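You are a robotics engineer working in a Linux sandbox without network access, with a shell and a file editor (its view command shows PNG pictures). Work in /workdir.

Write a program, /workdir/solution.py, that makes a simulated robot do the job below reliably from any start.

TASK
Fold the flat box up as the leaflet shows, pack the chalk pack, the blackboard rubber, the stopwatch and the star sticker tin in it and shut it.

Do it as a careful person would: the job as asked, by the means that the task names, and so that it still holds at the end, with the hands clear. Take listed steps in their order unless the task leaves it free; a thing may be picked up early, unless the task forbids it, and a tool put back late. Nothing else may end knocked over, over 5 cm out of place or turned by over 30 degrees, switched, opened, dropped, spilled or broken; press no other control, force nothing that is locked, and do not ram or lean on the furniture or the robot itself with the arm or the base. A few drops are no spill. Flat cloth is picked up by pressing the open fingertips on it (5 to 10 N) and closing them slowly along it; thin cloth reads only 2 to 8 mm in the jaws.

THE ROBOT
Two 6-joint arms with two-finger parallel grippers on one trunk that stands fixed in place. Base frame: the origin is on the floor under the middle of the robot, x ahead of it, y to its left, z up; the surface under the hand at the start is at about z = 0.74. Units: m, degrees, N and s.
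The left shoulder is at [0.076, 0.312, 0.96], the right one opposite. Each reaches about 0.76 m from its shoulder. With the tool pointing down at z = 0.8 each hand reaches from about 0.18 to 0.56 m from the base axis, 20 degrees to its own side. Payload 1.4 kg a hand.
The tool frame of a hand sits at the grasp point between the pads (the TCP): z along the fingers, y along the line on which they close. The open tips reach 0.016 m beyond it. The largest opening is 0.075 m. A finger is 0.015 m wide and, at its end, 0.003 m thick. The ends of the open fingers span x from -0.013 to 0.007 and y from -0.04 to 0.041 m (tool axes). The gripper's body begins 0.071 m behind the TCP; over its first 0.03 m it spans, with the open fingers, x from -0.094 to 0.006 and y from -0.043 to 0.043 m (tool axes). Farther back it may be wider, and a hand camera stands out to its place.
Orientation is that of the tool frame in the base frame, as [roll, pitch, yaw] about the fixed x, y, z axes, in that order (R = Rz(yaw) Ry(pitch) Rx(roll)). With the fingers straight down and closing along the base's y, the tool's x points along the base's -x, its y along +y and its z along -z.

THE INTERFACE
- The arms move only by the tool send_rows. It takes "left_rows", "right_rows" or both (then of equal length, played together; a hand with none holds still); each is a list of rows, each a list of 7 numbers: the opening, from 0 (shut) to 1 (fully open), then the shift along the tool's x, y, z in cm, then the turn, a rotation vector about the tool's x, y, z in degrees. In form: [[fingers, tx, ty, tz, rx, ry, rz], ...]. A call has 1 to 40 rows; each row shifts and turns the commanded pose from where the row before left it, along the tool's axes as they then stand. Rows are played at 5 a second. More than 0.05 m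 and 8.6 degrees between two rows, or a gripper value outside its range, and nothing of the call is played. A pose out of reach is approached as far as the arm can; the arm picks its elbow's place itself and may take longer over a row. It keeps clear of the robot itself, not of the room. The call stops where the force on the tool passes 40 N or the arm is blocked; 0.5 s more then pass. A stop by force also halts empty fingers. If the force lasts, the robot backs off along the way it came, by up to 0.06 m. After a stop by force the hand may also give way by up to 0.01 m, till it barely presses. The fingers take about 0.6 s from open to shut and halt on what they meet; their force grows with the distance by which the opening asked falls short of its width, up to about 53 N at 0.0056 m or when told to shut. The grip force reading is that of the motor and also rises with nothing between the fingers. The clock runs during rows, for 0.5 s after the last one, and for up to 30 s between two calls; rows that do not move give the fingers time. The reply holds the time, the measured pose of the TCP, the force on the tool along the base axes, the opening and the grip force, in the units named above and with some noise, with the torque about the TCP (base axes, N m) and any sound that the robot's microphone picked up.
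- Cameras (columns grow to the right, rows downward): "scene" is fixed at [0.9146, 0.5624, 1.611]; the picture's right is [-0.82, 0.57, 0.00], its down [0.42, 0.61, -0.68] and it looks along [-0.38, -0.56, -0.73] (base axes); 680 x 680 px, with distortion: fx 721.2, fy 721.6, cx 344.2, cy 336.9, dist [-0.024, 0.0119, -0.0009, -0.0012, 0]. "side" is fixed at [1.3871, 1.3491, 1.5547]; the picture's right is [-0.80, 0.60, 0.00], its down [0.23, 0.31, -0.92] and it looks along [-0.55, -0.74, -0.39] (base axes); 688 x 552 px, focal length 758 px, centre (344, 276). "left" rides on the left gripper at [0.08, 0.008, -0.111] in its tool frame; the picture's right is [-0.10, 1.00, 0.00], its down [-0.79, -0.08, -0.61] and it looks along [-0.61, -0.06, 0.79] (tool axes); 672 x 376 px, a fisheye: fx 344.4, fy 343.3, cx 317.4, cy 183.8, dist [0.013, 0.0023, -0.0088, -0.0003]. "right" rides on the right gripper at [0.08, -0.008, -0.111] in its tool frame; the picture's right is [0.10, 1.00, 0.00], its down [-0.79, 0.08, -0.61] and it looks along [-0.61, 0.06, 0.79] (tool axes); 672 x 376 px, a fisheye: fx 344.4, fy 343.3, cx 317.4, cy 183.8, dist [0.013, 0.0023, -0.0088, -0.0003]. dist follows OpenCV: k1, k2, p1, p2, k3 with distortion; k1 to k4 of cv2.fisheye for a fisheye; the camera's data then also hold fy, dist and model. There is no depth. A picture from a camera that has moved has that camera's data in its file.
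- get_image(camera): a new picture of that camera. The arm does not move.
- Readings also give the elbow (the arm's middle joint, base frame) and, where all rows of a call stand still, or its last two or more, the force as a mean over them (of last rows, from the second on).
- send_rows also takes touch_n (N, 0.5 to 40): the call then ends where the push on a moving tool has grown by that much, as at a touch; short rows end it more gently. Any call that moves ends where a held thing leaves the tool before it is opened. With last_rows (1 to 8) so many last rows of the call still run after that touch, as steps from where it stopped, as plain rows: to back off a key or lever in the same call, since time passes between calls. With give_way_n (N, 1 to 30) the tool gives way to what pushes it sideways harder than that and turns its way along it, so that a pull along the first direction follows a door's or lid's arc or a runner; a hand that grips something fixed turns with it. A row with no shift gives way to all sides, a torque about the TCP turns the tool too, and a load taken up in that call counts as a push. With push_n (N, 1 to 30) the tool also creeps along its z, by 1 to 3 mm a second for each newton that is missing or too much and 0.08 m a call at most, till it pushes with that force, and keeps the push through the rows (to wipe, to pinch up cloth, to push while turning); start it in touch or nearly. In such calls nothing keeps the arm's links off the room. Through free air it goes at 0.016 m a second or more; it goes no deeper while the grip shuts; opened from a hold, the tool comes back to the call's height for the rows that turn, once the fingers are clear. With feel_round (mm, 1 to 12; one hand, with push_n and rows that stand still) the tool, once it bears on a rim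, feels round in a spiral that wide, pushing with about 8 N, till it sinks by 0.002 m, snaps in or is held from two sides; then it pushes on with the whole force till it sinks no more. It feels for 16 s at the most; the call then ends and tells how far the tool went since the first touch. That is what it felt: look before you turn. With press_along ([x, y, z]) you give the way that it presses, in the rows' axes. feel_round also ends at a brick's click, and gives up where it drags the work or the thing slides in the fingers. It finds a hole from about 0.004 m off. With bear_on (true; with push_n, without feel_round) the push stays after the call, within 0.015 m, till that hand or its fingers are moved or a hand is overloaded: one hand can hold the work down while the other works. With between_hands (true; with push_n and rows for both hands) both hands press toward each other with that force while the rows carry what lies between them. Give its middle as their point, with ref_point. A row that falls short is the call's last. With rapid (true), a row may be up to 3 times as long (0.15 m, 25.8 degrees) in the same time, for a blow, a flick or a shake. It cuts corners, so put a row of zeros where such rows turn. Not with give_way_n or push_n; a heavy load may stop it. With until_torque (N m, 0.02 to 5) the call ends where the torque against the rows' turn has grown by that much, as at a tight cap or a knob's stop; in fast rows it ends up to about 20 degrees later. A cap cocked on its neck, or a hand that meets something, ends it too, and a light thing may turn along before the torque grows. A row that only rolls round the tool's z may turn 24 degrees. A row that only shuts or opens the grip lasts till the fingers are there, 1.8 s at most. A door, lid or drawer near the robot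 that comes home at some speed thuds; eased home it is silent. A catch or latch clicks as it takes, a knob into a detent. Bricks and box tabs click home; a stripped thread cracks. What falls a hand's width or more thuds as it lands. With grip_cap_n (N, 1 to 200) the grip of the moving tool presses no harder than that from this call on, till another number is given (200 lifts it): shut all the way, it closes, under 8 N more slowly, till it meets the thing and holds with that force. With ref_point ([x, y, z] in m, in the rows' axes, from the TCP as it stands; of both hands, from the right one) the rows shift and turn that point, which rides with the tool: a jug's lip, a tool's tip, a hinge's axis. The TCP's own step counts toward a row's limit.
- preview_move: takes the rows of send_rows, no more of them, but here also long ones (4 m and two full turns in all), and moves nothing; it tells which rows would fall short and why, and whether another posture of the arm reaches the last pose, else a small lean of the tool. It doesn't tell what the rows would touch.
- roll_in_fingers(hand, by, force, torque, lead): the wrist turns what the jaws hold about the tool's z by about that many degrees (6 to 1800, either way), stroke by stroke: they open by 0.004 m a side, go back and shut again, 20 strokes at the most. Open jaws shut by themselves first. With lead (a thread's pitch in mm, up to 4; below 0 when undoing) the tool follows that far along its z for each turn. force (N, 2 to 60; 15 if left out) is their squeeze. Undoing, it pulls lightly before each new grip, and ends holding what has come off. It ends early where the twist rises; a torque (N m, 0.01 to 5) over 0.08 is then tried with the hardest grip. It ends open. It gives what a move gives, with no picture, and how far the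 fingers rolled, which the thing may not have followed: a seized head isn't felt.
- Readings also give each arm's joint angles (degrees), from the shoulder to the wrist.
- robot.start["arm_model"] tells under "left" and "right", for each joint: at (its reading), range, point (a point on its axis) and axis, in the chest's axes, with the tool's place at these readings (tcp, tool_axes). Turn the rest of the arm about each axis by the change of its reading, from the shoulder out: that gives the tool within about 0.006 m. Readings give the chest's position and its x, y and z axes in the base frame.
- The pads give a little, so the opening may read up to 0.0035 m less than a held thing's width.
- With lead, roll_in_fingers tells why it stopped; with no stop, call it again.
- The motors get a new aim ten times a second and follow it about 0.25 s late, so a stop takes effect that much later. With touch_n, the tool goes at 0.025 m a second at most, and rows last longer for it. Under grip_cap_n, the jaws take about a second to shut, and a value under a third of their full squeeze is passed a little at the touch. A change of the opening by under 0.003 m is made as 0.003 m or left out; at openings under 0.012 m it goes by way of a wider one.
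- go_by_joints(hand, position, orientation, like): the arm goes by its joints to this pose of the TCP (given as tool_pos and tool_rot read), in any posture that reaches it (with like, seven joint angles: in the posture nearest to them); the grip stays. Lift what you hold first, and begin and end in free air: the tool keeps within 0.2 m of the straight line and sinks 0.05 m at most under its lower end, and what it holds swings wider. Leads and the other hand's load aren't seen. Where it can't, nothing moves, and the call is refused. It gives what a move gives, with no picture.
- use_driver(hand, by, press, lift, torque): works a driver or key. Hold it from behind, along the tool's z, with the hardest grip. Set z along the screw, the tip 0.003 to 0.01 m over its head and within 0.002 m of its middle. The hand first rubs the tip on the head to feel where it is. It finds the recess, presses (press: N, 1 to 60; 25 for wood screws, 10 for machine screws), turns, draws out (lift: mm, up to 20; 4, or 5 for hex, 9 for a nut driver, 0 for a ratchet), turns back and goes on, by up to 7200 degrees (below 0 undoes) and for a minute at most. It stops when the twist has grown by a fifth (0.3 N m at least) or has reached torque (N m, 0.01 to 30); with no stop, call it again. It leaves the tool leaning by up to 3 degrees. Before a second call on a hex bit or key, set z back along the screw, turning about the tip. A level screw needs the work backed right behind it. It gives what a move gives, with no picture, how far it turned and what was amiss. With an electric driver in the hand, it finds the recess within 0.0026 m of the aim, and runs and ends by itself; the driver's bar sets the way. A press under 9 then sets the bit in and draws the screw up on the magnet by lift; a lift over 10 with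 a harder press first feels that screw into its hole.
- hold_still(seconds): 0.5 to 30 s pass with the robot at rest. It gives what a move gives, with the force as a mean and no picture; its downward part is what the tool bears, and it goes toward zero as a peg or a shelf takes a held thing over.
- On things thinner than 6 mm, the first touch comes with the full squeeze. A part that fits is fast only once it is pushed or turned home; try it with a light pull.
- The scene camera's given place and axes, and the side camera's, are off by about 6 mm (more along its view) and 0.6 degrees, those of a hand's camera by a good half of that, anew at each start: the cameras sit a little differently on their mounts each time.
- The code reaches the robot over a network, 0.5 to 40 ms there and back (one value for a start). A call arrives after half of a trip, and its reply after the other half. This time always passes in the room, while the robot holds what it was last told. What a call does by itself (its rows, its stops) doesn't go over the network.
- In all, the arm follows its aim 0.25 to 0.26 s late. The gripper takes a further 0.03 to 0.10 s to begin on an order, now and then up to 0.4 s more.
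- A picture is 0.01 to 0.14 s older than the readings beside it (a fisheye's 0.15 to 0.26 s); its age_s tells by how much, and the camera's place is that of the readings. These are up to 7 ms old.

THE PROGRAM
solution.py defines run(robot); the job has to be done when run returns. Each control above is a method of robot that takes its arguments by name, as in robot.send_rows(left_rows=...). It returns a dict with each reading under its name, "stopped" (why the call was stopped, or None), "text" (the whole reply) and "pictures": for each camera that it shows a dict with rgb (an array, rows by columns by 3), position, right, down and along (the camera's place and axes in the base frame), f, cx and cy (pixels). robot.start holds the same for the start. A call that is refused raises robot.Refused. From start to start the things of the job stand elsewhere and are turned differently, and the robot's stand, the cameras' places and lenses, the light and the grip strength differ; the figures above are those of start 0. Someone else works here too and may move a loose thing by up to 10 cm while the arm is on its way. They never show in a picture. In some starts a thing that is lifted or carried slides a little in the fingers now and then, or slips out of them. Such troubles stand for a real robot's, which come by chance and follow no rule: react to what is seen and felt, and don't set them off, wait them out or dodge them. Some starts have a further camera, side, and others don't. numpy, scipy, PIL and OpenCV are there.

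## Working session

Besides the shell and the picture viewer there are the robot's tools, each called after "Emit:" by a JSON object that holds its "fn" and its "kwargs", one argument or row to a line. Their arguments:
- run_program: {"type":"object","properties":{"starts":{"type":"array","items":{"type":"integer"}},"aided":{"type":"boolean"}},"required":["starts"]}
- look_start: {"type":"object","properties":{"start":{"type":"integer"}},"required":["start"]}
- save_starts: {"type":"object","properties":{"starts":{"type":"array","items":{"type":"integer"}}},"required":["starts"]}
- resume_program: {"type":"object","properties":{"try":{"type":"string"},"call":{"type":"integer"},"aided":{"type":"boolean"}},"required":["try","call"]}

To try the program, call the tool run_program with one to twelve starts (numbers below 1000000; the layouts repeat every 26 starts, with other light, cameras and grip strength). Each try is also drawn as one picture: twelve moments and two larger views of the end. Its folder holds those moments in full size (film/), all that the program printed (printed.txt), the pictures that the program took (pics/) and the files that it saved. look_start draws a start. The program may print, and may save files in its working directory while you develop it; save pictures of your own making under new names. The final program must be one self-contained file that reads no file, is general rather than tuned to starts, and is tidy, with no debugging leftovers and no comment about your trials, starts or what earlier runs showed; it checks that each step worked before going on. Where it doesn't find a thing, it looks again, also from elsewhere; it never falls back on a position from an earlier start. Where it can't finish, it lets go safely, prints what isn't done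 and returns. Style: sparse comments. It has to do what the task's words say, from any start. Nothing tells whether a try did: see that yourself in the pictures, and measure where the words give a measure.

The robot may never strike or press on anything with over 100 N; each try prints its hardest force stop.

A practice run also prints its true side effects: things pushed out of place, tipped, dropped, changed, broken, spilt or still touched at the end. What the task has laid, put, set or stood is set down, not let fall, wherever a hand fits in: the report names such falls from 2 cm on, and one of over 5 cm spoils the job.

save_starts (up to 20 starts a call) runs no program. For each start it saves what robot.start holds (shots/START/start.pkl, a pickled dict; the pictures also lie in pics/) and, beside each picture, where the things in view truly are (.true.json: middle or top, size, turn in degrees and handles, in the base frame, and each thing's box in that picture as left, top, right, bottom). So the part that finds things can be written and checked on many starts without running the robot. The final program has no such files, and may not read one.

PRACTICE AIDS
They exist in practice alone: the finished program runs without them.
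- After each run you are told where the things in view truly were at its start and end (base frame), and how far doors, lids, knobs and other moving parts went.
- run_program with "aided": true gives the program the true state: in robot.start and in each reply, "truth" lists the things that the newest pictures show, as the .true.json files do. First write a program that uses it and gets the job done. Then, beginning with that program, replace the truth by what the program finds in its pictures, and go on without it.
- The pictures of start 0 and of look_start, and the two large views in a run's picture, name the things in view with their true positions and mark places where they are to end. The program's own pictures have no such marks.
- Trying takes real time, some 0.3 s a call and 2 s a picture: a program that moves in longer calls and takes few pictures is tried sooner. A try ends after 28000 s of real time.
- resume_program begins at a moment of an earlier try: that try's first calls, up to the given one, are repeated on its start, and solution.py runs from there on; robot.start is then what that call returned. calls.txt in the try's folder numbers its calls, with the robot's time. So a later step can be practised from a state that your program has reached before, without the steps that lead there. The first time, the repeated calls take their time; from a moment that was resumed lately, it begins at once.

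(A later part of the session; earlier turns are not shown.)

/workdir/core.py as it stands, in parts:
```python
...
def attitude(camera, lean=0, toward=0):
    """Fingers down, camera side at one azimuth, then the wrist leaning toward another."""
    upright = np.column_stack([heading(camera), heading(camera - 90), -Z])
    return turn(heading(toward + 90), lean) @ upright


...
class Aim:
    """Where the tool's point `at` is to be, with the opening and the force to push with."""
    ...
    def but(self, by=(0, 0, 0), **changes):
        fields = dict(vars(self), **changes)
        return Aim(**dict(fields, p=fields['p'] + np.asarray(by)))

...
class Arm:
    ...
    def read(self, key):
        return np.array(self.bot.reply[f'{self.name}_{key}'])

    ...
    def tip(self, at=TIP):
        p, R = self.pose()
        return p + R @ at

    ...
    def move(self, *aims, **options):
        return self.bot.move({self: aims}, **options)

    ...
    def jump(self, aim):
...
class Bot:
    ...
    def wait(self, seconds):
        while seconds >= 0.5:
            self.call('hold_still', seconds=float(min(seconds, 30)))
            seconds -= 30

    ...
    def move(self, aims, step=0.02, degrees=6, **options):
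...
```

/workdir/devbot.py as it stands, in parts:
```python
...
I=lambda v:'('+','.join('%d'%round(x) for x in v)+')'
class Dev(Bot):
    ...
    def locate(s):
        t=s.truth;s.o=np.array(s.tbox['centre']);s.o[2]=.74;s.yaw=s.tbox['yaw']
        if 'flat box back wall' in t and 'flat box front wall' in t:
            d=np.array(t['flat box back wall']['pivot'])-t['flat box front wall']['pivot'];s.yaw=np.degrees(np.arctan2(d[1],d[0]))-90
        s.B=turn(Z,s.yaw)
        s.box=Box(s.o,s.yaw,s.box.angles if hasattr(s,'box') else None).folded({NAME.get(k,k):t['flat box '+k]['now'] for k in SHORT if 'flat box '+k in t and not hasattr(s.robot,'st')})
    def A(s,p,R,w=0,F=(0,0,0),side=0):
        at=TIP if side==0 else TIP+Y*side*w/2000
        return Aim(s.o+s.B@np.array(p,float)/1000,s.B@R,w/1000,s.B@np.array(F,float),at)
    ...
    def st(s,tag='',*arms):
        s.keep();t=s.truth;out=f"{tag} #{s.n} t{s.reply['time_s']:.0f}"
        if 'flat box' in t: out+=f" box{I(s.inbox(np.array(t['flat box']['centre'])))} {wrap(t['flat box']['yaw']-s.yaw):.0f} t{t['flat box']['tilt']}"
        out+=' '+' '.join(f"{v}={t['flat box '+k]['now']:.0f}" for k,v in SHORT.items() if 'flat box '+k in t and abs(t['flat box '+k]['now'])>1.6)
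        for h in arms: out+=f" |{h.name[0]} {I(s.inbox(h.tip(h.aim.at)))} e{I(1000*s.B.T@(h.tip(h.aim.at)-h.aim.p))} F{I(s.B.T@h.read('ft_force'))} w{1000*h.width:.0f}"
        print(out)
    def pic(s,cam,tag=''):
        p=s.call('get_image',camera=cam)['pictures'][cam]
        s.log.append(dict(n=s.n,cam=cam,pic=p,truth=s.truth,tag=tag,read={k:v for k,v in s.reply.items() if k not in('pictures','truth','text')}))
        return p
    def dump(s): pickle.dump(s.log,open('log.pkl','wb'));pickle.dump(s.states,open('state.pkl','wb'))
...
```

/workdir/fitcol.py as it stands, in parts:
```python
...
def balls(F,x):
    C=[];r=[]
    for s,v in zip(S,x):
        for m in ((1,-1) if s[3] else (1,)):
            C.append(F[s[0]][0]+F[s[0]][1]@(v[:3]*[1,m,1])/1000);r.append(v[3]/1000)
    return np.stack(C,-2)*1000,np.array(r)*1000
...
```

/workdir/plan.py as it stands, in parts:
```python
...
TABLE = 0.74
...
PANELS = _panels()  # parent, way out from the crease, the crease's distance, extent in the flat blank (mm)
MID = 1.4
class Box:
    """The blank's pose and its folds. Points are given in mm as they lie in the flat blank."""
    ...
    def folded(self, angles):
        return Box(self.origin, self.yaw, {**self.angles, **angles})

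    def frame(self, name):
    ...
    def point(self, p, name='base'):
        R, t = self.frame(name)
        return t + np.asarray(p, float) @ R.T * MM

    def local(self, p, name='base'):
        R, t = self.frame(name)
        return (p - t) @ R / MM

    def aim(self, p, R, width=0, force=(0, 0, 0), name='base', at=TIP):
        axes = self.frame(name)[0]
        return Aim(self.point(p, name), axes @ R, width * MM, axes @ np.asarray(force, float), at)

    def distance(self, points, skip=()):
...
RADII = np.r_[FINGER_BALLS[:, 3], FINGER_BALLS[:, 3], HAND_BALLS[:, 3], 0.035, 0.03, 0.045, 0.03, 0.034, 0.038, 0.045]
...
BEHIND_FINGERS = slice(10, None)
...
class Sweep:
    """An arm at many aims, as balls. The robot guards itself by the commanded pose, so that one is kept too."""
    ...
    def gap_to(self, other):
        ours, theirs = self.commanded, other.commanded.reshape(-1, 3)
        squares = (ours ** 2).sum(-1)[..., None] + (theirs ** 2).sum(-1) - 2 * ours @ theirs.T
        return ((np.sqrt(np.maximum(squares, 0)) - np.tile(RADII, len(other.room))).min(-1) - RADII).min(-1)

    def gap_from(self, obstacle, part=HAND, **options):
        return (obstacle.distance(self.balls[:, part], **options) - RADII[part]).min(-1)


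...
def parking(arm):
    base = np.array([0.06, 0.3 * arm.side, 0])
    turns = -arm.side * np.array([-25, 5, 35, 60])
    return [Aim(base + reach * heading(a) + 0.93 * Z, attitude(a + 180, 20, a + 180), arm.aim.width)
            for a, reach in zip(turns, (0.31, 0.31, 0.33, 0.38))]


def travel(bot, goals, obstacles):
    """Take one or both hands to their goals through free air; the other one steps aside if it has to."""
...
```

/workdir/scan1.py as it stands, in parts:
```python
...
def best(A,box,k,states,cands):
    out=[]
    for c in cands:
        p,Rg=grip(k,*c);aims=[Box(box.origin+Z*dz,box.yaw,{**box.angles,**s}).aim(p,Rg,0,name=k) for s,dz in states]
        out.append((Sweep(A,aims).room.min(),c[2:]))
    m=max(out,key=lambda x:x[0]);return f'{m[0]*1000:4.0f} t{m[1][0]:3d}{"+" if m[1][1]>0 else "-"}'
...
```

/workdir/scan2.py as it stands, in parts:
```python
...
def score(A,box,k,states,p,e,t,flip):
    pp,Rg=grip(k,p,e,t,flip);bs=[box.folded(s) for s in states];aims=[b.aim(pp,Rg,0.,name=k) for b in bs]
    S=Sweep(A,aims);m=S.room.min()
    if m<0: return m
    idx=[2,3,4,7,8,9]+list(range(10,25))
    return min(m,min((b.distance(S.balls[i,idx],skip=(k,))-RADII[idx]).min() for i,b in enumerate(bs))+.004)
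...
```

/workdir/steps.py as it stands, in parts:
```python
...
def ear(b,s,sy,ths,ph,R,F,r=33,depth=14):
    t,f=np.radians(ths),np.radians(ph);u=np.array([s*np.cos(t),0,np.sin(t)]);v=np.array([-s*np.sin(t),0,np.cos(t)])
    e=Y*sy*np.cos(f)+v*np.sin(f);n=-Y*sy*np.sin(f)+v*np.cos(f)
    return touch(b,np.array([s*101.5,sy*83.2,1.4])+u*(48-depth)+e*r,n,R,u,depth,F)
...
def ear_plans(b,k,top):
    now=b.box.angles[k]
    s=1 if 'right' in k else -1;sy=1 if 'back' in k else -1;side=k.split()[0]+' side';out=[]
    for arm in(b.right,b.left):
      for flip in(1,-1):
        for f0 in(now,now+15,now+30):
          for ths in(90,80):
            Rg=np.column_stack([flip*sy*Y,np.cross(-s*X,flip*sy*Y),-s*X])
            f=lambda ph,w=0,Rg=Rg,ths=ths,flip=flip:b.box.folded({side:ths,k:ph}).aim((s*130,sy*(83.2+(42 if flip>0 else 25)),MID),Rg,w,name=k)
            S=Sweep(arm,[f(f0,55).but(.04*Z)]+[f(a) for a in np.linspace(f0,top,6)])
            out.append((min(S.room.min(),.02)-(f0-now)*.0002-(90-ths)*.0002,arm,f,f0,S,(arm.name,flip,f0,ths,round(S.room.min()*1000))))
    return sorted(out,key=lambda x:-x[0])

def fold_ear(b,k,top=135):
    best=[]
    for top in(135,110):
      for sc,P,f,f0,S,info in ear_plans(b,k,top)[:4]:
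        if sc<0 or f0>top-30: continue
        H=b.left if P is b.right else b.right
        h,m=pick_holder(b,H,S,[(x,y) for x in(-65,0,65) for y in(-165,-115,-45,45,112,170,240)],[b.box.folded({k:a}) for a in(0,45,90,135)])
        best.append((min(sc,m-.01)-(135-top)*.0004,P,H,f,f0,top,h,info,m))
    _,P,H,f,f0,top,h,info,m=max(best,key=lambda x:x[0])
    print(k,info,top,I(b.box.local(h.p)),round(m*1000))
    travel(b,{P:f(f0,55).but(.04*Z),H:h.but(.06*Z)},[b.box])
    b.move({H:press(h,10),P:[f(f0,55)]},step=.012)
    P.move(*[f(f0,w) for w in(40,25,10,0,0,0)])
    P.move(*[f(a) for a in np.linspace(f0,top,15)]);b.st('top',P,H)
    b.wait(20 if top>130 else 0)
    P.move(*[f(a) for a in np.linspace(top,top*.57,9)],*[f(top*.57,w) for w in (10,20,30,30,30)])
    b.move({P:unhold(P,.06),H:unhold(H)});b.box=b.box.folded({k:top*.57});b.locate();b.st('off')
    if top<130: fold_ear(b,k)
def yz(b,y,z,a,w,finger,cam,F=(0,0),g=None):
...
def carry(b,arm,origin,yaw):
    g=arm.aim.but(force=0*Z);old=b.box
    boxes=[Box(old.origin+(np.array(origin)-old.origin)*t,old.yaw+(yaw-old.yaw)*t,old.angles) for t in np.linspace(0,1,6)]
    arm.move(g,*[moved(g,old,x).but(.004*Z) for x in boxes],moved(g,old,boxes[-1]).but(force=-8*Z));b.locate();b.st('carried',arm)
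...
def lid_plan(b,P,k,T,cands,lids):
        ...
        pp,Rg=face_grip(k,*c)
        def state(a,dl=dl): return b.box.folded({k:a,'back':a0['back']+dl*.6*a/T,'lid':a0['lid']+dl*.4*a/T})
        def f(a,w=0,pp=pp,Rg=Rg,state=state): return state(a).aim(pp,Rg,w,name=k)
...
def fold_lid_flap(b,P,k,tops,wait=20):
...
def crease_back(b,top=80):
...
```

```bash
cd /workdir
python - <<'E'
s=open('/workdir/steps.py').read()
s=s.replace("def fold_ear(b,k,top=135):\n    best=[]\n    for top in(135,110):","def fold_ear(b,k,goal=135):\n    best=[]\n    for top in(goal,110):")
s=s.replace("-(135-top)*.0004","-(goal-top)*.0004").replace("if top<130: fold_ear(b,k)","if top<130: fold_ear(b,k,goal)").replace("b.wait(20 if top>130 else 0)","b.wait(25 if top>130 else 0)")
s=s.replace("for ths in(90,80):","for ths in(90,):").replace("(s*130,sy*(83.2+(42 if flip>0 else 25)),MID)","(s*133,sy*(83.2+(44 if flip>0 else 30)),MID)")
open('/workdir/steps.py','w').write(s)
E
cat > e9.py <<'E'
def run(robot):
    b=Dev(robot,14,322,'037_start14');L,R=b.left,b.right;A=b.A
    try:
        b.box=b.box.folded({'left side':90,'right side':90,'front':90,'top':81,'inner':99,**{k:80 for k in PANELS if 'ear' in k},'right back ear':65})
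        if hasattr(robot,'st'): L.jump(b.box.aim((-30,-84,84),attitude(0)));R.jump(parking(R)[1])
        fold_ear(b,'left back ear',154);fold_ear(b,'right back ear',154)
        travel(b,{L:parking(L)[1]},[b.box])
        g=crease_back(b);b.pic('scene')
    finally: b.dump()
E
sed -i 's/for y in(-165,-115,-45,45,112,170,240)\]/for y in((-165,-115,-45,45,112,170,240) if b.box.angles["front"]<10 else(-50,-10,30))]/' steps.py
cat core.py plan.py devbot.py steps.py e9.py > solution.py; python mock.py 14 .379 -.152 -137 | cut -c1-150
```

```text
left back ear ('right', 1, 80, 90, 48) 154 (0,-50,3) -1
top; off; right back ear ('right', -1, 80, 90, 49) 154 (-65,-50,3) 5
top; off; (-90, 33, 70, 18)
grip; tip; tip; tip; back; MOCK END 117.4
```

```bash
cd /workdir && cat >> steps.py <<'E'
def take_front(b,H,x=-20,cam=180,lean=0):
    g=b.box.aim((x,-83,22),attitude(cam,lean,180),40);travel(b,{H:g.but(-.05*g.R[:,2])},[b.box]);H.move(g,*[g.but(width=w) for w in(.03,.02,.01,0,0,0)],g.but(width=0,force=-6*Z))
def let_go(b,H,w=.03):
    g=H.aim.but(force=0*Z);H.move(g,*[g.but(width=x) for x in(.012,.02,w,w)],g.but(-.06*g.R[:,2],width=w))
def refold_ear(b,P,k,top=154):
    sc,_,f,f0,S,info=[x for x in ear_plans(b,k,top) if x[1] is P][0];print(k,info)
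    travel(b,{P:f(f0,45).but(.04*Z)},[b.box]);P.move(f(f0,45),step=.012)
    P.move(*[f(f0,w) for w in(35,25,10,0,0,0)]);P.move(*[f(a) for a in np.linspace(f0,top,12)]);b.st('top',P);b.wait(25)
    P.move(*[f(a) for a in np.linspace(top,top*.58,9)]);let_go(b,P);b.box=b.box.folded({k:top*.58});b.locate();b.st('off')
E
cat > e9.py <<'E'
def run(robot):
    b=Dev(robot,14,322,'037_start14');L,R=b.left,b.right;A=b.A
    try:
        b.box=b.box.folded({'left side':90,'right side':90,'front':90,'top':81,'inner':99,**{k:80 for k in PANELS if 'ear' in k},'right back ear':65})
        if hasattr(robot,'st'): L.jump(b.box.aim((-30,-84,84),attitude(0)));R.jump(parking(R)[1])
        take_front(b,L,-50,180,25)
        refold_ear(b,R,'right back ear');refold_ear(b,R,'left back ear');let_go(b,L)
        travel(b,{L:parking(L)[1]},[b.box]);b.st('parked')
        g=crease_back(b);b.pic('scene')
    finally: b.dump()
E
cat core.py plan.py devbot.py steps.py e9.py > solution.py; python mock.py 14 .379 -.152 -137 | cut -c1-150
```

```text
right back ear ('right', -1, 65, 90, 49)
top; off; left back ear ('right', 1, 80, 90, 48)
top; off; parked; (-90, 33, 70, 18)
grip; tip; tip; tip; back; MOCK END 128.09999999999997
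```

Emit:
{"fn": "resume_program", "kwargs": {
  "try": "037_start14",
  "call": 322,
  "aided": true
}}

```text
start 14: the program crashed; ended at 794 s after 28 calls; force stops 0; side effects: desk box front is still touched; desk box inner is still touched; desk box left back ear is still touched; picture: runs/039_start14/film.png
truly, at the start (base frame, m): flat box middle [0.364, -0.112, 0.741], turned -132.0 degrees; chalk pack middle [0.488, 0.113, 0.754], turned 51.0 degrees; flat box inside top [0.366, -0.113, 0.743], turned -132.0 degrees; blackboard rubber middle [0.558, 0.051, 0.754], turned 44.0 degrees; stopwatch middle [0.563, 0.197, 0.753], turned 58.0 degrees; star sticker tin middle [0.633, 0.132, 0.753], turned 33.0 degrees; flat box front wall middle [0.282, -0.038, 0.741], turned to -0.0 degrees (shut 90.0, open 0.0); flat box right side middle [0.28, -0.206, 0.741], turned to 0.0 degrees (shut 90.0, open 0.0); flat box wall top middle [0.261, -0.019, 0.741], turned to -0.0 degrees (shut 90.0, open 0.0); flat box left front ear middle [0.365, 0.057, 0.741], turned to -0.0 degrees (shut 90.0, open 0.0); flat box right front ear middle [0.196, -0.131, 0.741], turned to -0.0 degrees (shut 90.0, open 0.0); flat box inner wall middle [0.241, -0.001, 0.741], turned to -0.0 degrees (shut 90.0, open 0.0); flat box back wall middle [0.447, -0.187, 0.741], turned to -0.0 degrees (shut 90.0, open 0.0); flat box left side middle [0.449, -0.018, 0.741], turned to 0.0 degrees (shut 90.0, open 0.0); flat box right back ear middle [0.362, -0.28, 0.741], turned to 0.0 degrees (shut 90.0, open 0.0); desk things tray middle [0.558, 0.119, 0.746], turned 48.0 degrees
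truly, at the end (base frame, m): flat box middle [0.377, -0.15, 0.741], turned -137.0 degrees; chalk pack middle [0.488, 0.113, 0.754], turned 51.0 degrees; flat box inside top [0.378, -0.151, 0.743], turned -137.0 degrees; blackboard rubber middle [0.558, 0.051, 0.754], turned 44.0 degrees; stopwatch middle [0.563, 0.197, 0.753], turned 58.0 degrees; star sticker tin middle [0.633, 0.132, 0.753], turned 33.0 degrees; flat box left front ear middle [0.373, -0.04, 0.766], turned to 89.8 degrees (shut 90.0, open 0.0); flat box left back ear middle [0.491, -0.163, 0.766], turned to 80.3 degrees (shut 90.0, open 0.0); flat box inner wall middle [0.323, -0.091, 0.767], turned to 98.9 degrees (shut 90.0, open 0.0); flat box front wall middle [0.318, -0.087, 0.766], turned to 90.4 degrees (shut 90.0, open 0.0); flat box wall top middle [0.321, -0.089, 0.791], turned to 81.6 degrees (shut 90.0, open 0.0); flat box back wall middle [0.453, -0.231, 0.741], turned to -0.0 degrees (shut 90.0, open 0.0); flat box left side middle [0.451, -0.081, 0.766], turned to 89.9 degrees (shut 90.0, open 0.0); flat box right front ear middle [0.267, -0.138, 0.766], turned to 89.8 degrees (shut 90.0, open 0.0); flat box right back ear middle [0.38, -0.261, 0.766], turned to 89.4 degrees (shut 90.0, open 0.0); flat box lid middle [0.525, -0.309, 0.741], turned to 0.0 degrees (shut 90.0, open 0.0)
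truly, parts that move: flat box front wall turns from 90 (shut) to 0 (open) degrees: -0 at the start, -0 to 90.4 on the way, 90.4 at the end; flat box right side turns from 90 (shut) to 0 (open) degrees: 0 at the start, 0 to 90 on the way, 89.7 at the end; flat box wall top turns from 90 (shut) to 0 (open) degrees: -0 at the start, -0 to 81.6 on the way, 81.6 at the end; flat box left front ear turns from 90 (shut) to 0 (open) degrees: -0 at the start, -0 to 89.8 on the way, 89.8 at the end; flat box right front ear turns from 90 (shut) to 0 (open) degrees: -0 at the start, -0 to 89.8 on the way, 89.8 at the end; flat box inner wall turns from 90 (shut) to 0 (open) degrees: -0 at the start, -0 to 99.5 on the way, 98.9 at the end; flat box back wall turns from 90 (shut) to 0 (open) degrees: -0 at the start, -0 to -0 on the way, -0 at the end; flat box left side turns from 90 (shut) to 0 (open) degrees: 0 at the start, 0 to 89.9 on the way, 89.9 at the end
right back ear ('right', -1, 65, 90, 48)
top #338 t756 box(-1,-1,2) 0 t0 Ls=90 Rs=89 RF=90 LB=80 RB=152 F=90 T=82 I=99 |r (88,57,31) e(0,1,-2) F(-4,2,-4) w2
off #343 t788 box(0,0,2) -0 t0 Ls=90 Rs=90 RF=90 LB=80 RB=89 F=90 T=82 I=99
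left back ear ('right', 1, 80, 90, 48)
Traceback (most recent call last):
  File "solution.py", line 739, in run
    refold_ear(b,R,'right back ear');refold_ear(b,R,'left back ear');let_go(b,L)
                                     ~~~~~~~~~~^^^^^^^^^^^^^^^^^^^^^
  File "solution.py", line 731, in refold_ear
    P.move(*[f(f0,w) for w in(35,25,10,0,0,0)]);P.move(*[f(a) for a in np.linspace(f0,top,12)]);b.st('top',P);b.wait(25)
                                                ~~~~~~^^^^^^^^^^^^^^^^^^^^^^^^^^^^^^^^^^^^^^^^^
  File "solution.py", line 193, in move
    return self.bot.move({self: aims}, **options)
           ~~~~~~~~~~~~~^^^^^^^^^^^^^^^^^^^^^^^^^
  File "solution.py", line 251, in move
    self.check(part)
    ~~~~~~~~~~^^^^^^
  File "solution.py", line 465, in check
    if 'short' in t: raise Exception(('SHORT',s.n,t[t.index('('):][:110],t[:40]))
                     ^^^^^^^^^^^^^^^^^^^^^^^^^^^^^^^^^^^^^^^^^^^^^^^^^^^^^^^^^^^^
Exception: ('SHORT', 350, '(row 23: the arm would meet the other arm; short by 0.003 m and 3.0 degrees; no clear posture reaches the last', 'right hand would fall short: row 23 (row')
```

```bash
cd /workdir && python - <<'E'
s=open('/workdir/steps.py').read()
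s=s.replace("P.move(*[f(a) for a in np.linspace(f0,top,12)]);b.st('top',P);b.wait(25)","P.move(*[f(a).but(force=-8*Z) for a in np.linspace(f0,top,12)]);b.st('top',P);b.wait(25);b.st('top',P)")
s=s.replace("P.move(*[f(a) for a in np.linspace(top,top*.58,9)]);let_go","P.move(*[f(a).but(force=-8*Z) for a in np.linspace(top,top*.58,9)]);let_go")
open('/workdir/steps.py','w').write(s)
E
cat > e9.py <<'E'
def run(robot):
    b=Dev(robot,14,343,'039_start14');L,R=b.left,b.right;A=b.A
    try:
        b.box=b.box.folded({'left side':90,'right side':90,'front':90,'top':81,'inner':99,**{k:80 for k in PANELS if 'ear' in k},'right back ear':89})
        let_go(b,L);travel(b,{L:parking(L)[1]},[b.box])
        refold_ear(b,R,'left back ear')
        g=crease_back(b);b.pic('scene')
    finally: b.dump()
E
cat core.py plan.py devbot.py steps.py e9.py > solution.py
```

```text
(no output)
```

Emit:
{"fn": "resume_program", "kwargs": {
  "try": "039_start14",
  "call": 343,
  "aided": true
}}

```text
start 14: the program ran to its end; ended at 868 s after 33 calls; force stops 0; side effects: desk box right side is still touched; picture: runs/040_start14/film.png
truly, at the start (base frame, m): flat box middle [0.364, -0.112, 0.741], turned -132.0 degrees; chalk pack middle [0.488, 0.113, 0.754], turned 51.0 degrees; flat box inside top [0.366, -0.113, 0.743], turned -132.0 degrees; blackboard rubber middle [0.558, 0.051, 0.754], turned 44.0 degrees; stopwatch middle [0.563, 0.197, 0.753], turned 58.0 degrees; star sticker tin middle [0.633, 0.132, 0.753], turned 33.0 degrees; flat box front wall middle [0.282, -0.038, 0.741], turned to -0.0 degrees (shut 90.0, open 0.0); flat box right side middle [0.28, -0.206, 0.741], turned to 0.0 degrees (shut 90.0, open 0.0); flat box wall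 top middle [0.261, -0.019, 0.741], turned to -0.0 degrees (shut 90.0, open 0.0); flat box left front ear middle [0.365, 0.057, 0.741], turned to -0.0 degrees (shut 90.0, open 0.0); flat box right front ear middle [0.196, -0.131, 0.741], turned to -0.0 degrees (shut 90.0, open 0.0); flat box inner wall middle [0.241, -0.001, 0.741], turned to -0.0 degrees (shut 90.0, open 0.0); flat box back wall middle [0.447, -0.187, 0.741], turned to -0.0 degrees (shut 90.0, open 0.0); flat box left side middle [0.449, -0.018, 0.741], turned to 0.0 degrees (shut 90.0, open 0.0); flat box right back ear middle [0.362, -0.28, 0.741], turned to 0.0 degrees (shut 90.0, open 0.0); desk things tray middle [0.558, 0.119, 0.746], turned 48.0 degrees
truly, at the end (base frame, m): flat box middle [0.386, -0.141, 0.744], turned -139.0 degrees; chalk pack middle [0.488, 0.113, 0.754], turned 51.0 degrees; flat box inside top [0.387, -0.142, 0.745], turned -139.0 degrees; blackboard rubber middle [0.558, 0.051, 0.754], turned 44.0 degrees; stopwatch middle [0.563, 0.197, 0.753], turned 58.0 degrees; star sticker tin middle [0.633, 0.132, 0.753], turned 33.0 degrees; flat box right back ear middle [0.385, -0.253, 0.767], turned to 89.4 degrees (shut 90.0, open 0.0); flat box right side middle [0.309, -0.207, 0.767], turned to 89.9 degrees (shut 90.0, open 0.0); flat box back wall middle [0.457, -0.223, 0.755], turned to 29.0 degrees (shut 90.0, open 0.0); flat box right lid wing middle [0.432, -0.372, 0.806], turned to 0.3 degrees (shut 90.0, open 0.0); flat box inner wall middle [0.334, -0.081, 0.77], turned to 97.3 degrees (shut 90.0, open 0.0); flat box lid middle [0.518, -0.294, 0.805], turned to -0.6 degrees (shut 90.0, open 0.0); flat box wall top middle [0.332, -0.078, 0.794], turned to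 81.8 degrees (shut 90.0, open 0.0); flat box left back ear middle [0.497, -0.156, 0.768], turned to 88.4 degrees (shut 90.0, open 0.0); flat box front wall middle [0.33, -0.075, 0.769], turned to 89.5 degrees (shut 90.0, open 0.0); flat box left side middle [0.463, -0.075, 0.769], turned to 90.2 degrees (shut 90.0, open 0.0)
truly, parts that move: flat box front wall turns from 90 (shut) to 0 (open) degrees: -0 at the start, -0 to 90.3 on the way, 89.5 at the end; flat box right side turns from 90 (shut) to 0 (open) degrees: 0 at the start, 0 to 90 on the way, 89.9 at the end; flat box wall top turns from 90 (shut) to 0 (open) degrees: -0 at the start, -0 to 81.8 on the way, 81.8 at the end; flat box left front ear turns from 90 (shut) to 0 (open) degrees: -0 at the start, -0 to -0 on the way, -0 at the end; flat box right front ear turns from 90 (shut) to 0 (open) degrees: -0 at the start, -0 to 89.8 on the way, 89.6 at the end; flat box inner wall turns from 90 (shut) to 0 (open) degrees: -0 at the start, -0 to 99.5 on the way, 97.3 at the end; flat box back wall turns from 90 (shut) to 0 (open) degrees: -0 at the start, -0 to 68.9 on the way, 29 at the end; flat box left side turns from 90 (shut) to 0 (open) degrees: 0 at the start, 0 to 90.3 on the way, 90.2 at the end
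left back ear ('right', 1, 80, 90, 48)
top #355 t809 box(-8,-2,2) -2 t0 Ls=90 Rs=90 LB=152 RB=89 F=90 T=82 I=97 |r (-85,45,38) e(-3,2,5) F(2,-1,9) w2
top #356 t834 box(-8,-2,1) -2 t0 Ls=90 Rs=90 LB=152 RB=89 F=90 T=82 I=97 |r (-85,45,38) e(-3,2,5) F(2,0,9) w2
off #360 t841 box(0,0,2) -0 t0 Ls=90 Rs=90 LB=87 RB=89 F=90 T=82 I=97
(-90, 25, 70, 10)
grip #366 t848 box(-5,0,2) -0 t0 Rs=90 RF=90 LB=87 RB=89 F=90 T=82 I=97 |r (99,67,25) e(-2,1,3) F(-1,0,3) w2
tip #368 t850 box(-5,5,30) -0 t19 Rs=90 RF=90 LB=87 RB=89 F=90 T=82 I=97 B=19 |r (100,78,29) e(-1,4,2) F(3,-6,9) w2
tip #370 t852 box(-5,25,62) -0 t45 Rs=90 RF=90 LB=87 RB=89 F=90 T=82 I=97 B=44 |r (101,93,30) e(-1,6,-1) F(1,-5,6) w2
tip #372 t853 box(-5,56,82) -0 t69 Rs=90 RF=90 LB=88 RB=89 F=90 T=82 I=97 B=69 |r (101,103,24) e(0,5,-3) F(3,-4,8) w2
back #375 t868 box(-4,1,4) -0 t1 Rs=90 RF=90 LB=88 RB=89 F=90 T=82 I=97 B=29 |r (99,67,27) e(-3,1,5) F(-1,0,0) w2
```

```bash
cd /workdir
cat >> steps.py <<'E'
def crease_lid(b,top):
    L,R=b.left,b.right;box=b.box;B=box.angles['back'];best=[];angles=np.linspace(0,top,9)
    for cam in(0,90,180,270):
      for y,tw,ln in[(y,tw,ln) for y in(210,240) for tw in(0,25,50) for ln in(25,35,45)]:
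        R0=attitude(cam+tw,ln,tw)
        def at(l,gap=0,x=None,R0=R0,y=y):
            f=box.folded({'lid':l});t=B+l
            return Aim(f.point((x or np.interp(t,[10,80],[120,105]),y,np.interp(t,[10,80],[-14,-5])-gap),'lid'),box.R@R0,0)
        path=[at(0,12,165),at(0,12)]+[at(l) for l in angles]
        S=Sweep(R,path);m=min(S.room.min(),S.gap_to(Sweep(L,[L.aim])).min()-.01)
        m=min(m,min((box.folded({'lid':l}).distance(S.balls[i+2,10:])-RADII[10:]).min() for i,l in enumerate(angles))+.005)
        best.append((m,path,at,(cam,y,tw,ln)))
    m,path,at,info=max(best,key=lambda x:x[0]);print(info,round(m*1000))
    travel(b,{R:path[0].but(.03*Z)},[box]);R.move(*path);b.wait(10);b.st('lid',R)
    R.move(*[at(l) for l in np.linspace(top,top*.4,5)],at(top*.4,5,160));b.pic('scene');b.locate();b.st('off')
E
cat > e9.py <<'E'
def run(robot):
    b=Dev(robot,14,375,'040_start14');L,R=b.left,b.right;A=b.A
    try:
        b.box=b.box.folded({'left side':90,'right side':90,'front':90,'top':81,'inner':99,**{k:89 for k in PANELS if 'ear' in k},'back':29})
        if hasattr(robot,'st'): R.jump(b.box.aim((101,66,24),attitude(-90,25,-90)));L.jump(parking(L)[1])
        R.aim=R.aim.but(p=R.tip());R.move(R.aim.but(force=-6*Z));let_go(b,R);b.locate();travel(b,{R:parking(R)[1]},[b.box])
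        take_front(b,L,-20,180);carry(b,L,(.34,-.12,.74),-102)
        crease_lid(b,105)
        if hasattr(robot,'st'): b.box=b.box.folded({'lid':55})
        print(b.box.angles['lid']);let_go(b,L)
        fold_lid_flap(b,R,'right wing',(140,130,120,110,100));b.pic('scene');b.locate();b.st('rw')
    finally: b.dump()
E
cat core.py plan.py devbot.py steps.py e9.py > solution.py;python mock.py 14 .34 -.12 -102 | cut -c1-150
```

```text
carried; (180, 240, 0, 45) 27
lid; off; 55
right wing 140 ((116, 255), (60, 1), 0, 9) (-60,-10,3) -1
bear True (-13,18,-24) (0,0,0) (0,0,0)
grip; top; off; rw; MOCK END 89.8
```

```bash
cd /workdir && cat >> steps.py <<'E'
def pick_wall(b,H,S):
    c=[b.box.aim((x,-83,24),attitude(cam,l,0),40) for x in(-70,-35,0,35,70) for cam in(0,180) for l in(-35,-20,0,20,35)]
    c+=[b.box.aim((s*101.5,y,24),attitude(cam,l,90),40) for s in(-1,1) for y in(-50,0) for cam in(90,-90) for l in(-35,-20,0)]
    W=Sweep(H,c);m=np.min([W.room+.005,W.gap_to(S)-.008,Sweep(H,[a.but(-.05*a.R[:,2]) for a in c]).gap_to(S)-.008,W.gap_from(b.box,BEHIND_FINGERS)+.012],0)
    j=np.argmax(m);return c[j],m[j]
def fold_lid_flap(b,P,k,tops,wait=20):
    sx=-1 if 'left' in k else 1;H=b.left if P is b.right else b.right
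    c=[((x,316),X,t,f) for x in(-20,20) for t in(45,60,75,90,105) for f in(1,-1)] if k=='tuck' else[((sx*116,y),Y,t,f) for y in(235,255) for t in(40,50,60,70,90) for f in(1,-1)]
    for T in tops:
        m,f,pre,S,info=lid_plan(b,P,k,T,c,(-30,-45,-60) if k=='tuck' else(0,-25,20))
        if m>.003: break
    h,mh=pick_wall(b,H,S);print(k,T,info,I(b.box.local(h.p)),round(mh*1000))
    travel(b,{P:pre,H:h.but(-.05*h.R[:,2])},[b.box]);H.move(h,*[h.but(width=w) for w in(.03,.02,.01,0,0,0)],h.but(width=0,force=-6*Z))
    P.move(f(0,60),step=.012);P.move(*[f(0,w) for w in(45,30,15,0,0,0)]);b.st('grip',P)
    P.move(*[f(a) for a in np.linspace(0,T,16)]);b.st('top',P,H);b.wait(wait);r=T*.57
    e=f(r,40);e.p=b.box.folded({k:r}).aim(*[b.box.local(f(0).p,k),np.eye(3)],name=k).p;e.R=b.box.folded({k:r}).frame(k)[0]@b.box.frame(k)[0].T@f(0).R
    P.move(*[f(a) for a in np.linspace(T,r,5)],e.but(width=0),*[e.but(width=w) for w in(.01,.025,.04,.04)],e.but(-.04*e.R[:,2]))
    let_go(b,H);b.box=b.box.folded({k:r});b.pic('scene');b.locate();b.st('off')
E
python - <<'E'
s=open('/workdir/steps.py').read()
s=s.replace("'back':a0['back']+dl*.6*a/T,'lid':a0['lid']+dl*.4*a/T","'lid':a0['lid']+dl*a/T")
open('/workdir/steps.py','w').write(s)
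s=open('/workdir/e9.py').read()
s=s.replace(";b.pic('scene');b.locate();b.st('rw')","\n        fold_lid_flap(b,L,'left wing',(140,130,120,110,100));fold_lid_flap(b,R,'tuck',(150,140,130,120),25)")
open('/workdir/e9.py','w').write(s)
E
cat core.py plan.py devbot.py steps.py e9.py > solution.py;python mock.py 14 .34 -.12 -102 | cut -c1-150
```

```text
carried; (180, 240, 0, 45) 27
lid; off; 55
right wing 140 ((116, 255), (60, 1), 0, 9) (-70,-83,24) 38
grip; top; off; left wing 130 ((-116, 235), (70, -1), 0, 25) (-102,-50,24) 1
grip; top; off; tuck 140 ((20, 316), (45, 1), -60, 10) (-102,-50,24) 54
grip; top; off; MOCK END 192.3
```

Emit:
{"fn": "resume_program", "kwargs": {
  "try": "040_start14",
  "call": 375,
  "aided": true
}}

```text
start 14: the program ran to its end; ended at 1082 s after 84 calls; force stops 0; side effects: none; picture: runs/041_start14/film.png
truly, at the start (base frame, m): flat box middle [0.364, -0.112, 0.741], turned -132.0 degrees; chalk pack middle [0.488, 0.113, 0.754], turned 51.0 degrees; flat box inside top [0.366, -0.113, 0.743], turned -132.0 degrees; blackboard rubber middle [0.558, 0.051, 0.754], turned 44.0 degrees; stopwatch middle [0.563, 0.197, 0.753], turned 58.0 degrees; star sticker tin middle [0.633, 0.132, 0.753], turned 33.0 degrees; flat box front wall middle [0.282, -0.038, 0.741], turned to -0.0 degrees (shut 90.0, open 0.0); flat box right side middle [0.28, -0.206, 0.741], turned to 0.0 degrees (shut 90.0, open 0.0); flat box wall top middle [0.261, -0.019, 0.741], turned to -0.0 degrees (shut 90.0, open 0.0); flat box left front ear middle [0.365, 0.057, 0.741], turned to -0.0 degrees (shut 90.0, open 0.0); flat box right front ear middle [0.196, -0.131, 0.741], turned to -0.0 degrees (shut 90.0, open 0.0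); flat box inner wall middle [0.241, -0.001, 0.741], turned to -0.0 degrees (shut 90.0, open 0.0); flat box back wall middle [0.447, -0.187, 0.741], turned to -0.0 degrees (shut 90.0, open 0.0); flat box left side middle [0.449, -0.018, 0.741], turned to 0.0 degrees (shut 90.0, open 0.0); flat box right back ear middle [0.362, -0.28, 0.741], turned to 0.0 degrees (shut 90.0, open 0.0); desk things tray middle [0.558, 0.119, 0.746], turned 48.0 degrees
truly, at the end (base frame, m): flat box middle [0.346, -0.12, 0.741], turned -101.0 degrees; chalk pack middle [0.488, 0.113, 0.754], turned 51.0 degrees; flat box inside top [0.348, -0.12, 0.743], turned -101.0 degrees; blackboard rubber middle [0.558, 0.051, 0.754], turned 44.0 degrees; stopwatch middle [0.563, 0.197, 0.753], turned 58.0 degrees; star sticker tin middle [0.633, 0.132, 0.753], turned 33.0 degrees; flat box left side middle [0.365, -0.02, 0.766], turned to 90.5 degrees (shut 90.0, open 0.0); flat box wall top middle [0.264, -0.104, 0.791], turned to 83.5 degrees (shut 90.0, open 0.0); flat box inner wall middle [0.268, -0.104, 0.767], turned to 95.6 degrees (shut 90.0, open 0.0); flat box front wall middle [0.261, -0.103, 0.766], turned to 89.5 degrees (shut 90.0, open 0.0); flat box left back ear middle [0.442, -0.063, 0.766], turned to 89.9 degrees (shut 90.0, open 0.0); flat box right back ear middle [0.414, -0.208, 0.766], turned to 89.9 degrees (shut 90.0, open 0.0); flat box right lid wing middle [0.525, -0.272, 0.805], turned to 1.4 degrees (shut 90.0, open 0.0); flat box lid middle [0.544, -0.158, 0.803], turned to 1.2 degrees (shut 90.0, open 0.0); flat box back wall middle [0.452, -0.14, 0.753], turned to 27.3 degrees (shut 90.0, open 0.0); flat box right side middle [0.327, -0.219, 0.766], turned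 to 89.9 degrees (shut 90.0, open 0.0)
truly, parts that move: flat box front wall turns from 90 (shut) to 0 (open) degrees: -0 at the start, -0 to 90.3 on the way, 89.5 at the end; flat box right side turns from 90 (shut) to 0 (open) degrees: 0 at the start, 0 to 90.1 on the way, 89.9 at the end; flat box wall top turns from 90 (shut) to 0 (open) degrees: -0 at the start, -0 to 83.7 on the way, 83.5 at the end; flat box left front ear turns from 90 (shut) to 0 (open) degrees: -0 at the start, -0 to -0 on the way, -0 at the end; flat box right front ear turns from 90 (shut) to 0 (open) degrees: -0 at the start, -0 to -0 on the way, -0 at the end; flat box inner wall turns from 90 (shut) to 0 (open) degrees: -0 at the start, -0 to 98.9 on the way, 95.6 at the end; flat box back wall turns from 90 (shut) to 0 (open) degrees: -0 at the start, -0 to 90.5 on the way, 27.3 at the end; flat box left side turns from 90 (shut) to 0 (open) degrees: 0 at the start, 0 to 90.5 on the way, 90.5 at the end
carried #389 t887 box(0,0,1) 0 t0 Ls=90 Rs=90 LB=88 RB=89 F=90 T=82 I=98 B=28 |l (-19,-84,19) e(1,-2,-3) F(-4,-2,9) w9
(180, 240, 0, 45) 27
lid #394 t909 box(-3,-1,1) 1 t0 Ls=90 Rs=90 RB=90 F=90 T=82 I=98 B=90 lid=16 Rw=7 |r (106,71,110) e(1,9,6) F(1,5,0) w0
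off #397 t912 box(0,0,1) -1 t0 Ls=90 Rs=90 LB=90 RB=90 F=90 T=82 I=98 B=40 lid=3
55
right wing 140 ((116, 255), (60, 1), 0, 9) (-70,-83,24) 38
grip #411 t935 box(1,0,1) -1 t0 Ls=90 LB=90 RB=90 F=90 T=82 I=98 B=40 lid=3 |r (116,141,144) e(0,-2,0) F(2,5,0) w0
top #413 t942 box(1,0,1) -1 t0 Ls=90 LB=90 RB=90 F=90 T=82 I=98 B=40 lid=3 |r (84,129,144) e(1,-1,-1) F(5,-3,1) w0 |l (-70,-82,22) e(0,1,-2) F(-2,-1,7) w9
off #419 t970 box(0,0,1) -0 t0 Ls=90 Rs=90 LB=90 RB=90 F=90 T=82 I=97 B=40 lid=3
left wing 140 ((-116, 255), (60, -1), 20, 7) (70,-83,24) -15
grip #431 t991 box(-3,13,2) -0 t0 Ls=90 Rs=90 LB=90 RB=90 F=90 T=84 I=97 lid=3 |l (-115,142,144) e(1,0,0) F(0,-5,-2) w0
top #433 t998 box(-3,13,2) -0 t0 Ls=90 Rs=90 LB=90 RB=90 F=90 T=84 I=97 B=38 lid=3 |l (-83,89,138) e(1,-1,0) F(-9,-4,0) w0 |r (59,-74,35) e(-11,9,11) F(-1,-1,15) w9
off #439 t1026 box(0,0,1) -0 t0 Ls=90 Rs=90 LB=90 RB=90 F=90 T=84 I=96 B=38 lid=3
tuck 140 ((20, 316), (45, 1), -60, 10) (-102,-50,24) 52
grip #451 t1045 box(-2,0,1) -0 t0 Ls=90 LB=90 F=90 T=84 I=96 B=38 lid=3 |r (21,147,203) e(1,-1,-1) F(0,4,1) w0
top #453 t1048 box(-2,0,1) -0 t0 Ls=90 LB=90 F=90 T=84 I=96 B=26 |r (21,260,96) e(1,-1,0) F(2,-3,4) w0 |l (-102,-53,22) e(0,-3,-2) F(-1,-1,6) w2
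off #459 t1082 box(0,0,1) -0 t0 Ls=90 Rs=90 LB=90 RB=90 F=90 T=84 I=96 B=27
```

```bash
cd /workdir
python - <<'E'
s=open('/workdir/steps.py').read()
i=s.rindex("def crease_lid");j=s.index("def pick_wall")
t=s[i:j]
t=t.replace("angles=np.linspace(0,top,9)","angles=np.linspace(0,90-B+top,12);state=lambda l:box.folded({'back':min(90,B+l),'lid':max(0,B+l-90)})")
t=t.replace("f=box.folded({'lid':l});t=B+l","f=state(l);t=B+l").replace("box.folded({'lid':l}).distance","state(l).distance")
t=t.replace("R.move(*[at(l) for l in np.linspace(top,top*.4,5)],at(top*.4,5,160))","R.move(*[at(l) for l in np.linspace(angles[-1],85-B,5)],at(75-B,5),at(75-B,5,165))")
s=s[:i]+t+s[j:]
s=s.replace("'lid':a0['lid']+dl*a/T","'back':a0['back']+dl*.5*a/T,'lid':a0['lid']+dl*.5*a/T")
open('/workdir/steps.py','w').write(s)
E
cat > e9.py <<'E'
def run(robot):
    b=Dev(robot,14,389,'041_start14');L,R=b.left,b.right;A=b.A
    try:
        b.box=b.box.folded({'left side':90,'right side':90,'front':90,'top':81,'inner':99,**{k:89 for k in PANELS if 'ear' in k},'back':29})
        crease_lid(b,82)
        assert b.box.angles['lid']>25
        let_go(b,L)
        fold_lid_flap(b,R,'right wing',(140,130,120,110,100))
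        fold_lid_flap(b,L,'left wing',(130,120,110,100));fold_lid_flap(b,R,'tuck',(150,140,130,120),25)
    finally: b.dump()
E
cat core.py plan.py devbot.py steps.py e9.py > solution.py
```

```text
(no output)
```

Emit:
{"fn": "resume_program", "kwargs": {
  "try": "041_start14",
  "call": 389,
  "aided": true
}}

```text
start 14: the program crashed; ended at 912 s after 8 calls; force stops 0; side effects: desk box front is still touched; desk box inner is still touched; picture: runs/042_start14/film.png
truly, at the start (base frame, m): flat box middle [0.364, -0.112, 0.741], turned -132.0 degrees; chalk pack middle [0.488, 0.113, 0.754], turned 51.0 degrees; flat box inside top [0.366, -0.113, 0.743], turned -132.0 degrees; blackboard rubber middle [0.558, 0.051, 0.754], turned 44.0 degrees; stopwatch middle [0.563, 0.197, 0.753], turned 58.0 degrees; star sticker tin middle [0.633, 0.132, 0.753], turned 33.0 degrees; flat box front wall middle [0.282, -0.038, 0.741], turned to -0.0 degrees (shut 90.0, open 0.0); flat box right side middle [0.28, -0.206, 0.741], turned to 0.0 degrees (shut 90.0, open 0.0); flat box wall top middle [0.261, -0.019, 0.741], turned to -0.0 degrees (shut 90.0, open 0.0); flat box left front ear middle [0.365, 0.057, 0.741], turned to -0.0 degrees (shut 90.0, open 0.0); flat box right front ear middle [0.196, -0.131, 0.741], turned to -0.0 degrees (shut 90.0, open 0.0); flat box inner wall middle [0.241, -0.001, 0.741], turned to -0.0 degrees (shut 90.0, open 0.0); flat box back wall middle [0.447, -0.187, 0.741], turned to -0.0 degrees (shut 90.0, open 0.0); flat box left side middle [0.449, -0.018, 0.741], turned to 0.0 degrees (shut 90.0, open 0.0); flat box right back ear middle [0.362, -0.28, 0.741], turned to 0.0 degrees (shut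 90.0, open 0.0); desk things tray middle [0.558, 0.119, 0.746], turned 48.0 degrees
truly, at the end (base frame, m): flat box middle [0.335, -0.116, 0.741], turned -102.0 degrees; chalk pack middle [0.488, 0.113, 0.754], turned 51.0 degrees; flat box inside top [0.336, -0.116, 0.743], turned -102.0 degrees; blackboard rubber middle [0.558, 0.051, 0.754], turned 44.0 degrees; stopwatch middle [0.563, 0.197, 0.753], turned 58.0 degrees; star sticker tin middle [0.633, 0.132, 0.753], turned 33.0 degrees; flat box inner wall middle [0.256, -0.1, 0.767], turned to 97.9 degrees (shut 90.0, open 0.0); flat box front wall middle [0.25, -0.099, 0.766], turned to 90.4 degrees (shut 90.0, open 0.0); flat box wall top middle [0.254, -0.099, 0.791], turned to 82.6 degrees (shut 90.0, open 0.0); flat box right lid wing middle [0.481, -0.265, 0.843], turned to 1.5 degrees (shut 90.0, open 0.0); flat box left side middle [0.355, -0.017, 0.766], turned to 90.2 degrees (shut 90.0, open 0.0); flat box right side middle [0.314, -0.216, 0.766], turned to 89.8 degrees (shut 90.0, open 0.0); flat box right back ear middle [0.401, -0.205, 0.766], turned to 90.1 degrees (shut 90.0, open 0.0); flat box left back ear middle [0.431, -0.061, 0.766], turned to 90.1 degrees (shut 90.0, open 0.0); flat box lid middle [0.503, -0.151, 0.84], turned to 12.9 degrees (shut 90.0, open 0.0); flat box back wall middle [0.438, -0.137, 0.758], turned to 41.0 degrees (shut 90.0, open 0.0)
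truly, parts that move: flat box front wall turns from 90 (shut) to 0 (open) degrees: -0 at the start, -0 to 90.4 on the way, 90.4 at the end; flat box right side turns from 90 (shut) to 0 (open) degrees: 0 at the start, 0 to 89.9 on the way, 89.8 at the end; flat box wall top turns from 90 (shut) to 0 (open) degrees: -0 at the start, -0 to 82.6 on the way, 82.6 at the end; flat box left front ear turns from 90 (shut) to 0 (open) degrees: -0 at the start, -0 to -0 on the way, -0 at the end; flat box right front ear turns from 90 (shut) to 0 (open) degrees: -0 at the start, -0 to -0 on the way, -0 at the end; flat box inner wall turns from 90 (shut) to 0 (open) degrees: -0 at the start, -0 to 98.4 on the way, 97.9 at the end; flat box back wall turns from 90 (shut) to 0 (open) degrees: -0 at the start, -0 to 90.6 on the way, 41 at the end; flat box left side turns from 90 (shut) to 0 (open) degrees: 0 at the start, 0 to 90.2 on the way, 90.2 at the end
(180, 210, 0, 45) 23
lid #394 t909 box(-5,-2,1) 2 t0 Ls=90 Rs=90 LB=90 RB=90 F=90 I=98 B=91 lid=30 tuck=-5 Rw=12 |r (104,52,96) e(-1,38,29) F(1,6,9) w0
off #397 t912 box(0,0,1) -0 t0 Ls=90 Rs=90 LB=90 RB=90 F=90 T=83 I=98 B=41 lid=13
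Traceback (most recent call last):
  File "solution.py", line 771, in run
    assert b.box.angles['lid']>25
           ^^^^^^^^^^^^^^^^^^^^^^
AssertionError
```

```bash
cd /workdir
cat > scan3.py <<'E'
exec(open('scan2.py').read().split('def top')[0])
def top(A,box,k,cands,lids):
    res=(0,'')
    for c in cands:
      for dl in lids:
        for T in range(max(res[0]+10,70),161,10):
            st=[{k:a,'back':41+l*.7,'lid':11+l*.3} for a,l in zip(np.linspace(0,T,5),np.linspace(0,dl,5))]+[{k:T*.55,'back':41,'lid':11}]
            if score(A,box,k,st,*c)<.006: break
            res=(T,f't{c[2]}{"+" if c[3]>0 else "-"}/{dl}')
    return f'{res[0]:3d} {res[1]:10s}'
for x,y in((.3,-.08),(.3,-.14),(.34,-.12),(.38,-.16)):
  for yaw in(-165,-150,-135,-120,-105,-90,-75):
    box=Box((x,y,TABLE),yaw).folded(base);s=f'{yaw} {x} {y}'
    for A in(R,L):
        s+=' |'+A.name
        for k,sx in(('right wing',1),('left wing',-1)):
            if A is L and sx>0: continue
            s+=f' {k[0]}w '+top(A,box,k,[((sx*118,260 if t<50 else 225),Y,t,f) for t in(0,20,40,55,70,90,110,130) for f in(1,-1)],[0,20,40])
        if A is R: s+=' tuck '+top(A,box,'tuck',[((0,318),X,t,f) for t in(30,45,60,75,90,105,120,135,150) for f in(1,-1)],[0,-20,20])
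    print(s)
E
python scan3.py
```

```text
-165 0.3 -0.08 |R rw   0            lw   0            tuck 140 t75+/-20   |L lw   0           
-150 0.3 -0.08 |R rw 110 t40+/0     lw   0            tuck 140 t75+/-20   |L lw   0           
-135 0.3 -0.08 |R rw 120 t55+/0     lw   0            tuck 130 t60+/-20   |L lw   0           
-120 0.3 -0.08 |R rw 130 t70+/0     lw   0            tuck 120 t30+/-20   |L lw   0           
-105 0.3 -0.08 |R rw   0            lw   0            tuck   0            |L lw   0           
-90 0.3 -0.08 |R rw   0            lw   0            tuck   0            |L lw 120 t70-/20   
-75 0.3 -0.08 |R rw   0            lw   0            tuck   0            |L lw 120 t55-/20   
-165 0.3 -0.14 |R rw   0            lw   0            tuck 130 t75+/-20   |L lw   0           
-150 0.3 -0.14 |R rw 110 t40+/0     lw   0            tuck 100 t60+/-20   |L lw   0           
-135 0.3 -0.14 |R rw 120 t55+/0     lw   0            tuck 100 t45+/-20   |L lw   0           
-120 0.3 -0.14 |R rw 140 t70+/0     lw   0            tuck 120 t30+/-20   |L lw   0           
-105 0.3 -0.14 |R rw   0            lw   0            tuck   0            |L lw 120 t90-/20   
-90 0.3 -0.14 |R rw   0            lw   0            tuck   0            |L lw 120 t70-/20   
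-75 0.3 -0.14 |R rw   0            lw   0            tuck   0            |L lw 110 t40-/40   
-165 0.34 -0.12 |R rw 110 t40+/0     lw   0            tuck 140 t75+/-20   |L lw   0           
-150 0.34 -0.12 |R rw 110 t40+/0     lw   0            tuck 130 t60+/-20   |L lw   0           
-135 0.34 -0.12 |R rw 130 t70+/0     lw   0            tuck 120 t45+/-20   |L lw   0           
-120 0.34 -0.12 |R rw 130 t70+/0     lw   0            tuck 130 t30+/-20   |L lw   0           
-105 0.34 -0.12 |R rw   0            lw   0            tuck   0            |L lw   0           
-90 0.34 -0.12 |R rw   0            lw   0            tuck   0            |L lw 120 t70-/20   
-75 0.34 -0.12 |R rw   0            lw   0            tuck   0            |L lw 110 t55-/20   
-165 0.38 -0.16 |R rw 110 t40+/0     lw   0            tuck 130 t60+/-20   |L lw   0           
-150 0.38 -0.16 |R rw 120 t55+/0     lw   0            tuck 130 t45+/-20   |L lw   0           
-135 0.38 -0.16 |R rw 130 t70+/0     lw   0            tuck 130 t30+/-20   |L lw   0           
-120 0.38 -0.16 |R rw   0            lw   0            tuck   0            |L lw   0           
-105 0.38 -0.16 |R rw   0            lw   0            tuck   0            |L lw   0           
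-90 0.38 -0.16 |R rw   0            lw   0            tuck   0            |L lw 110 t90-/20   
-75 0.38 -0.16 |R rw   0            lw   0            tuck   0            |L lw 110 t55-/40   
```

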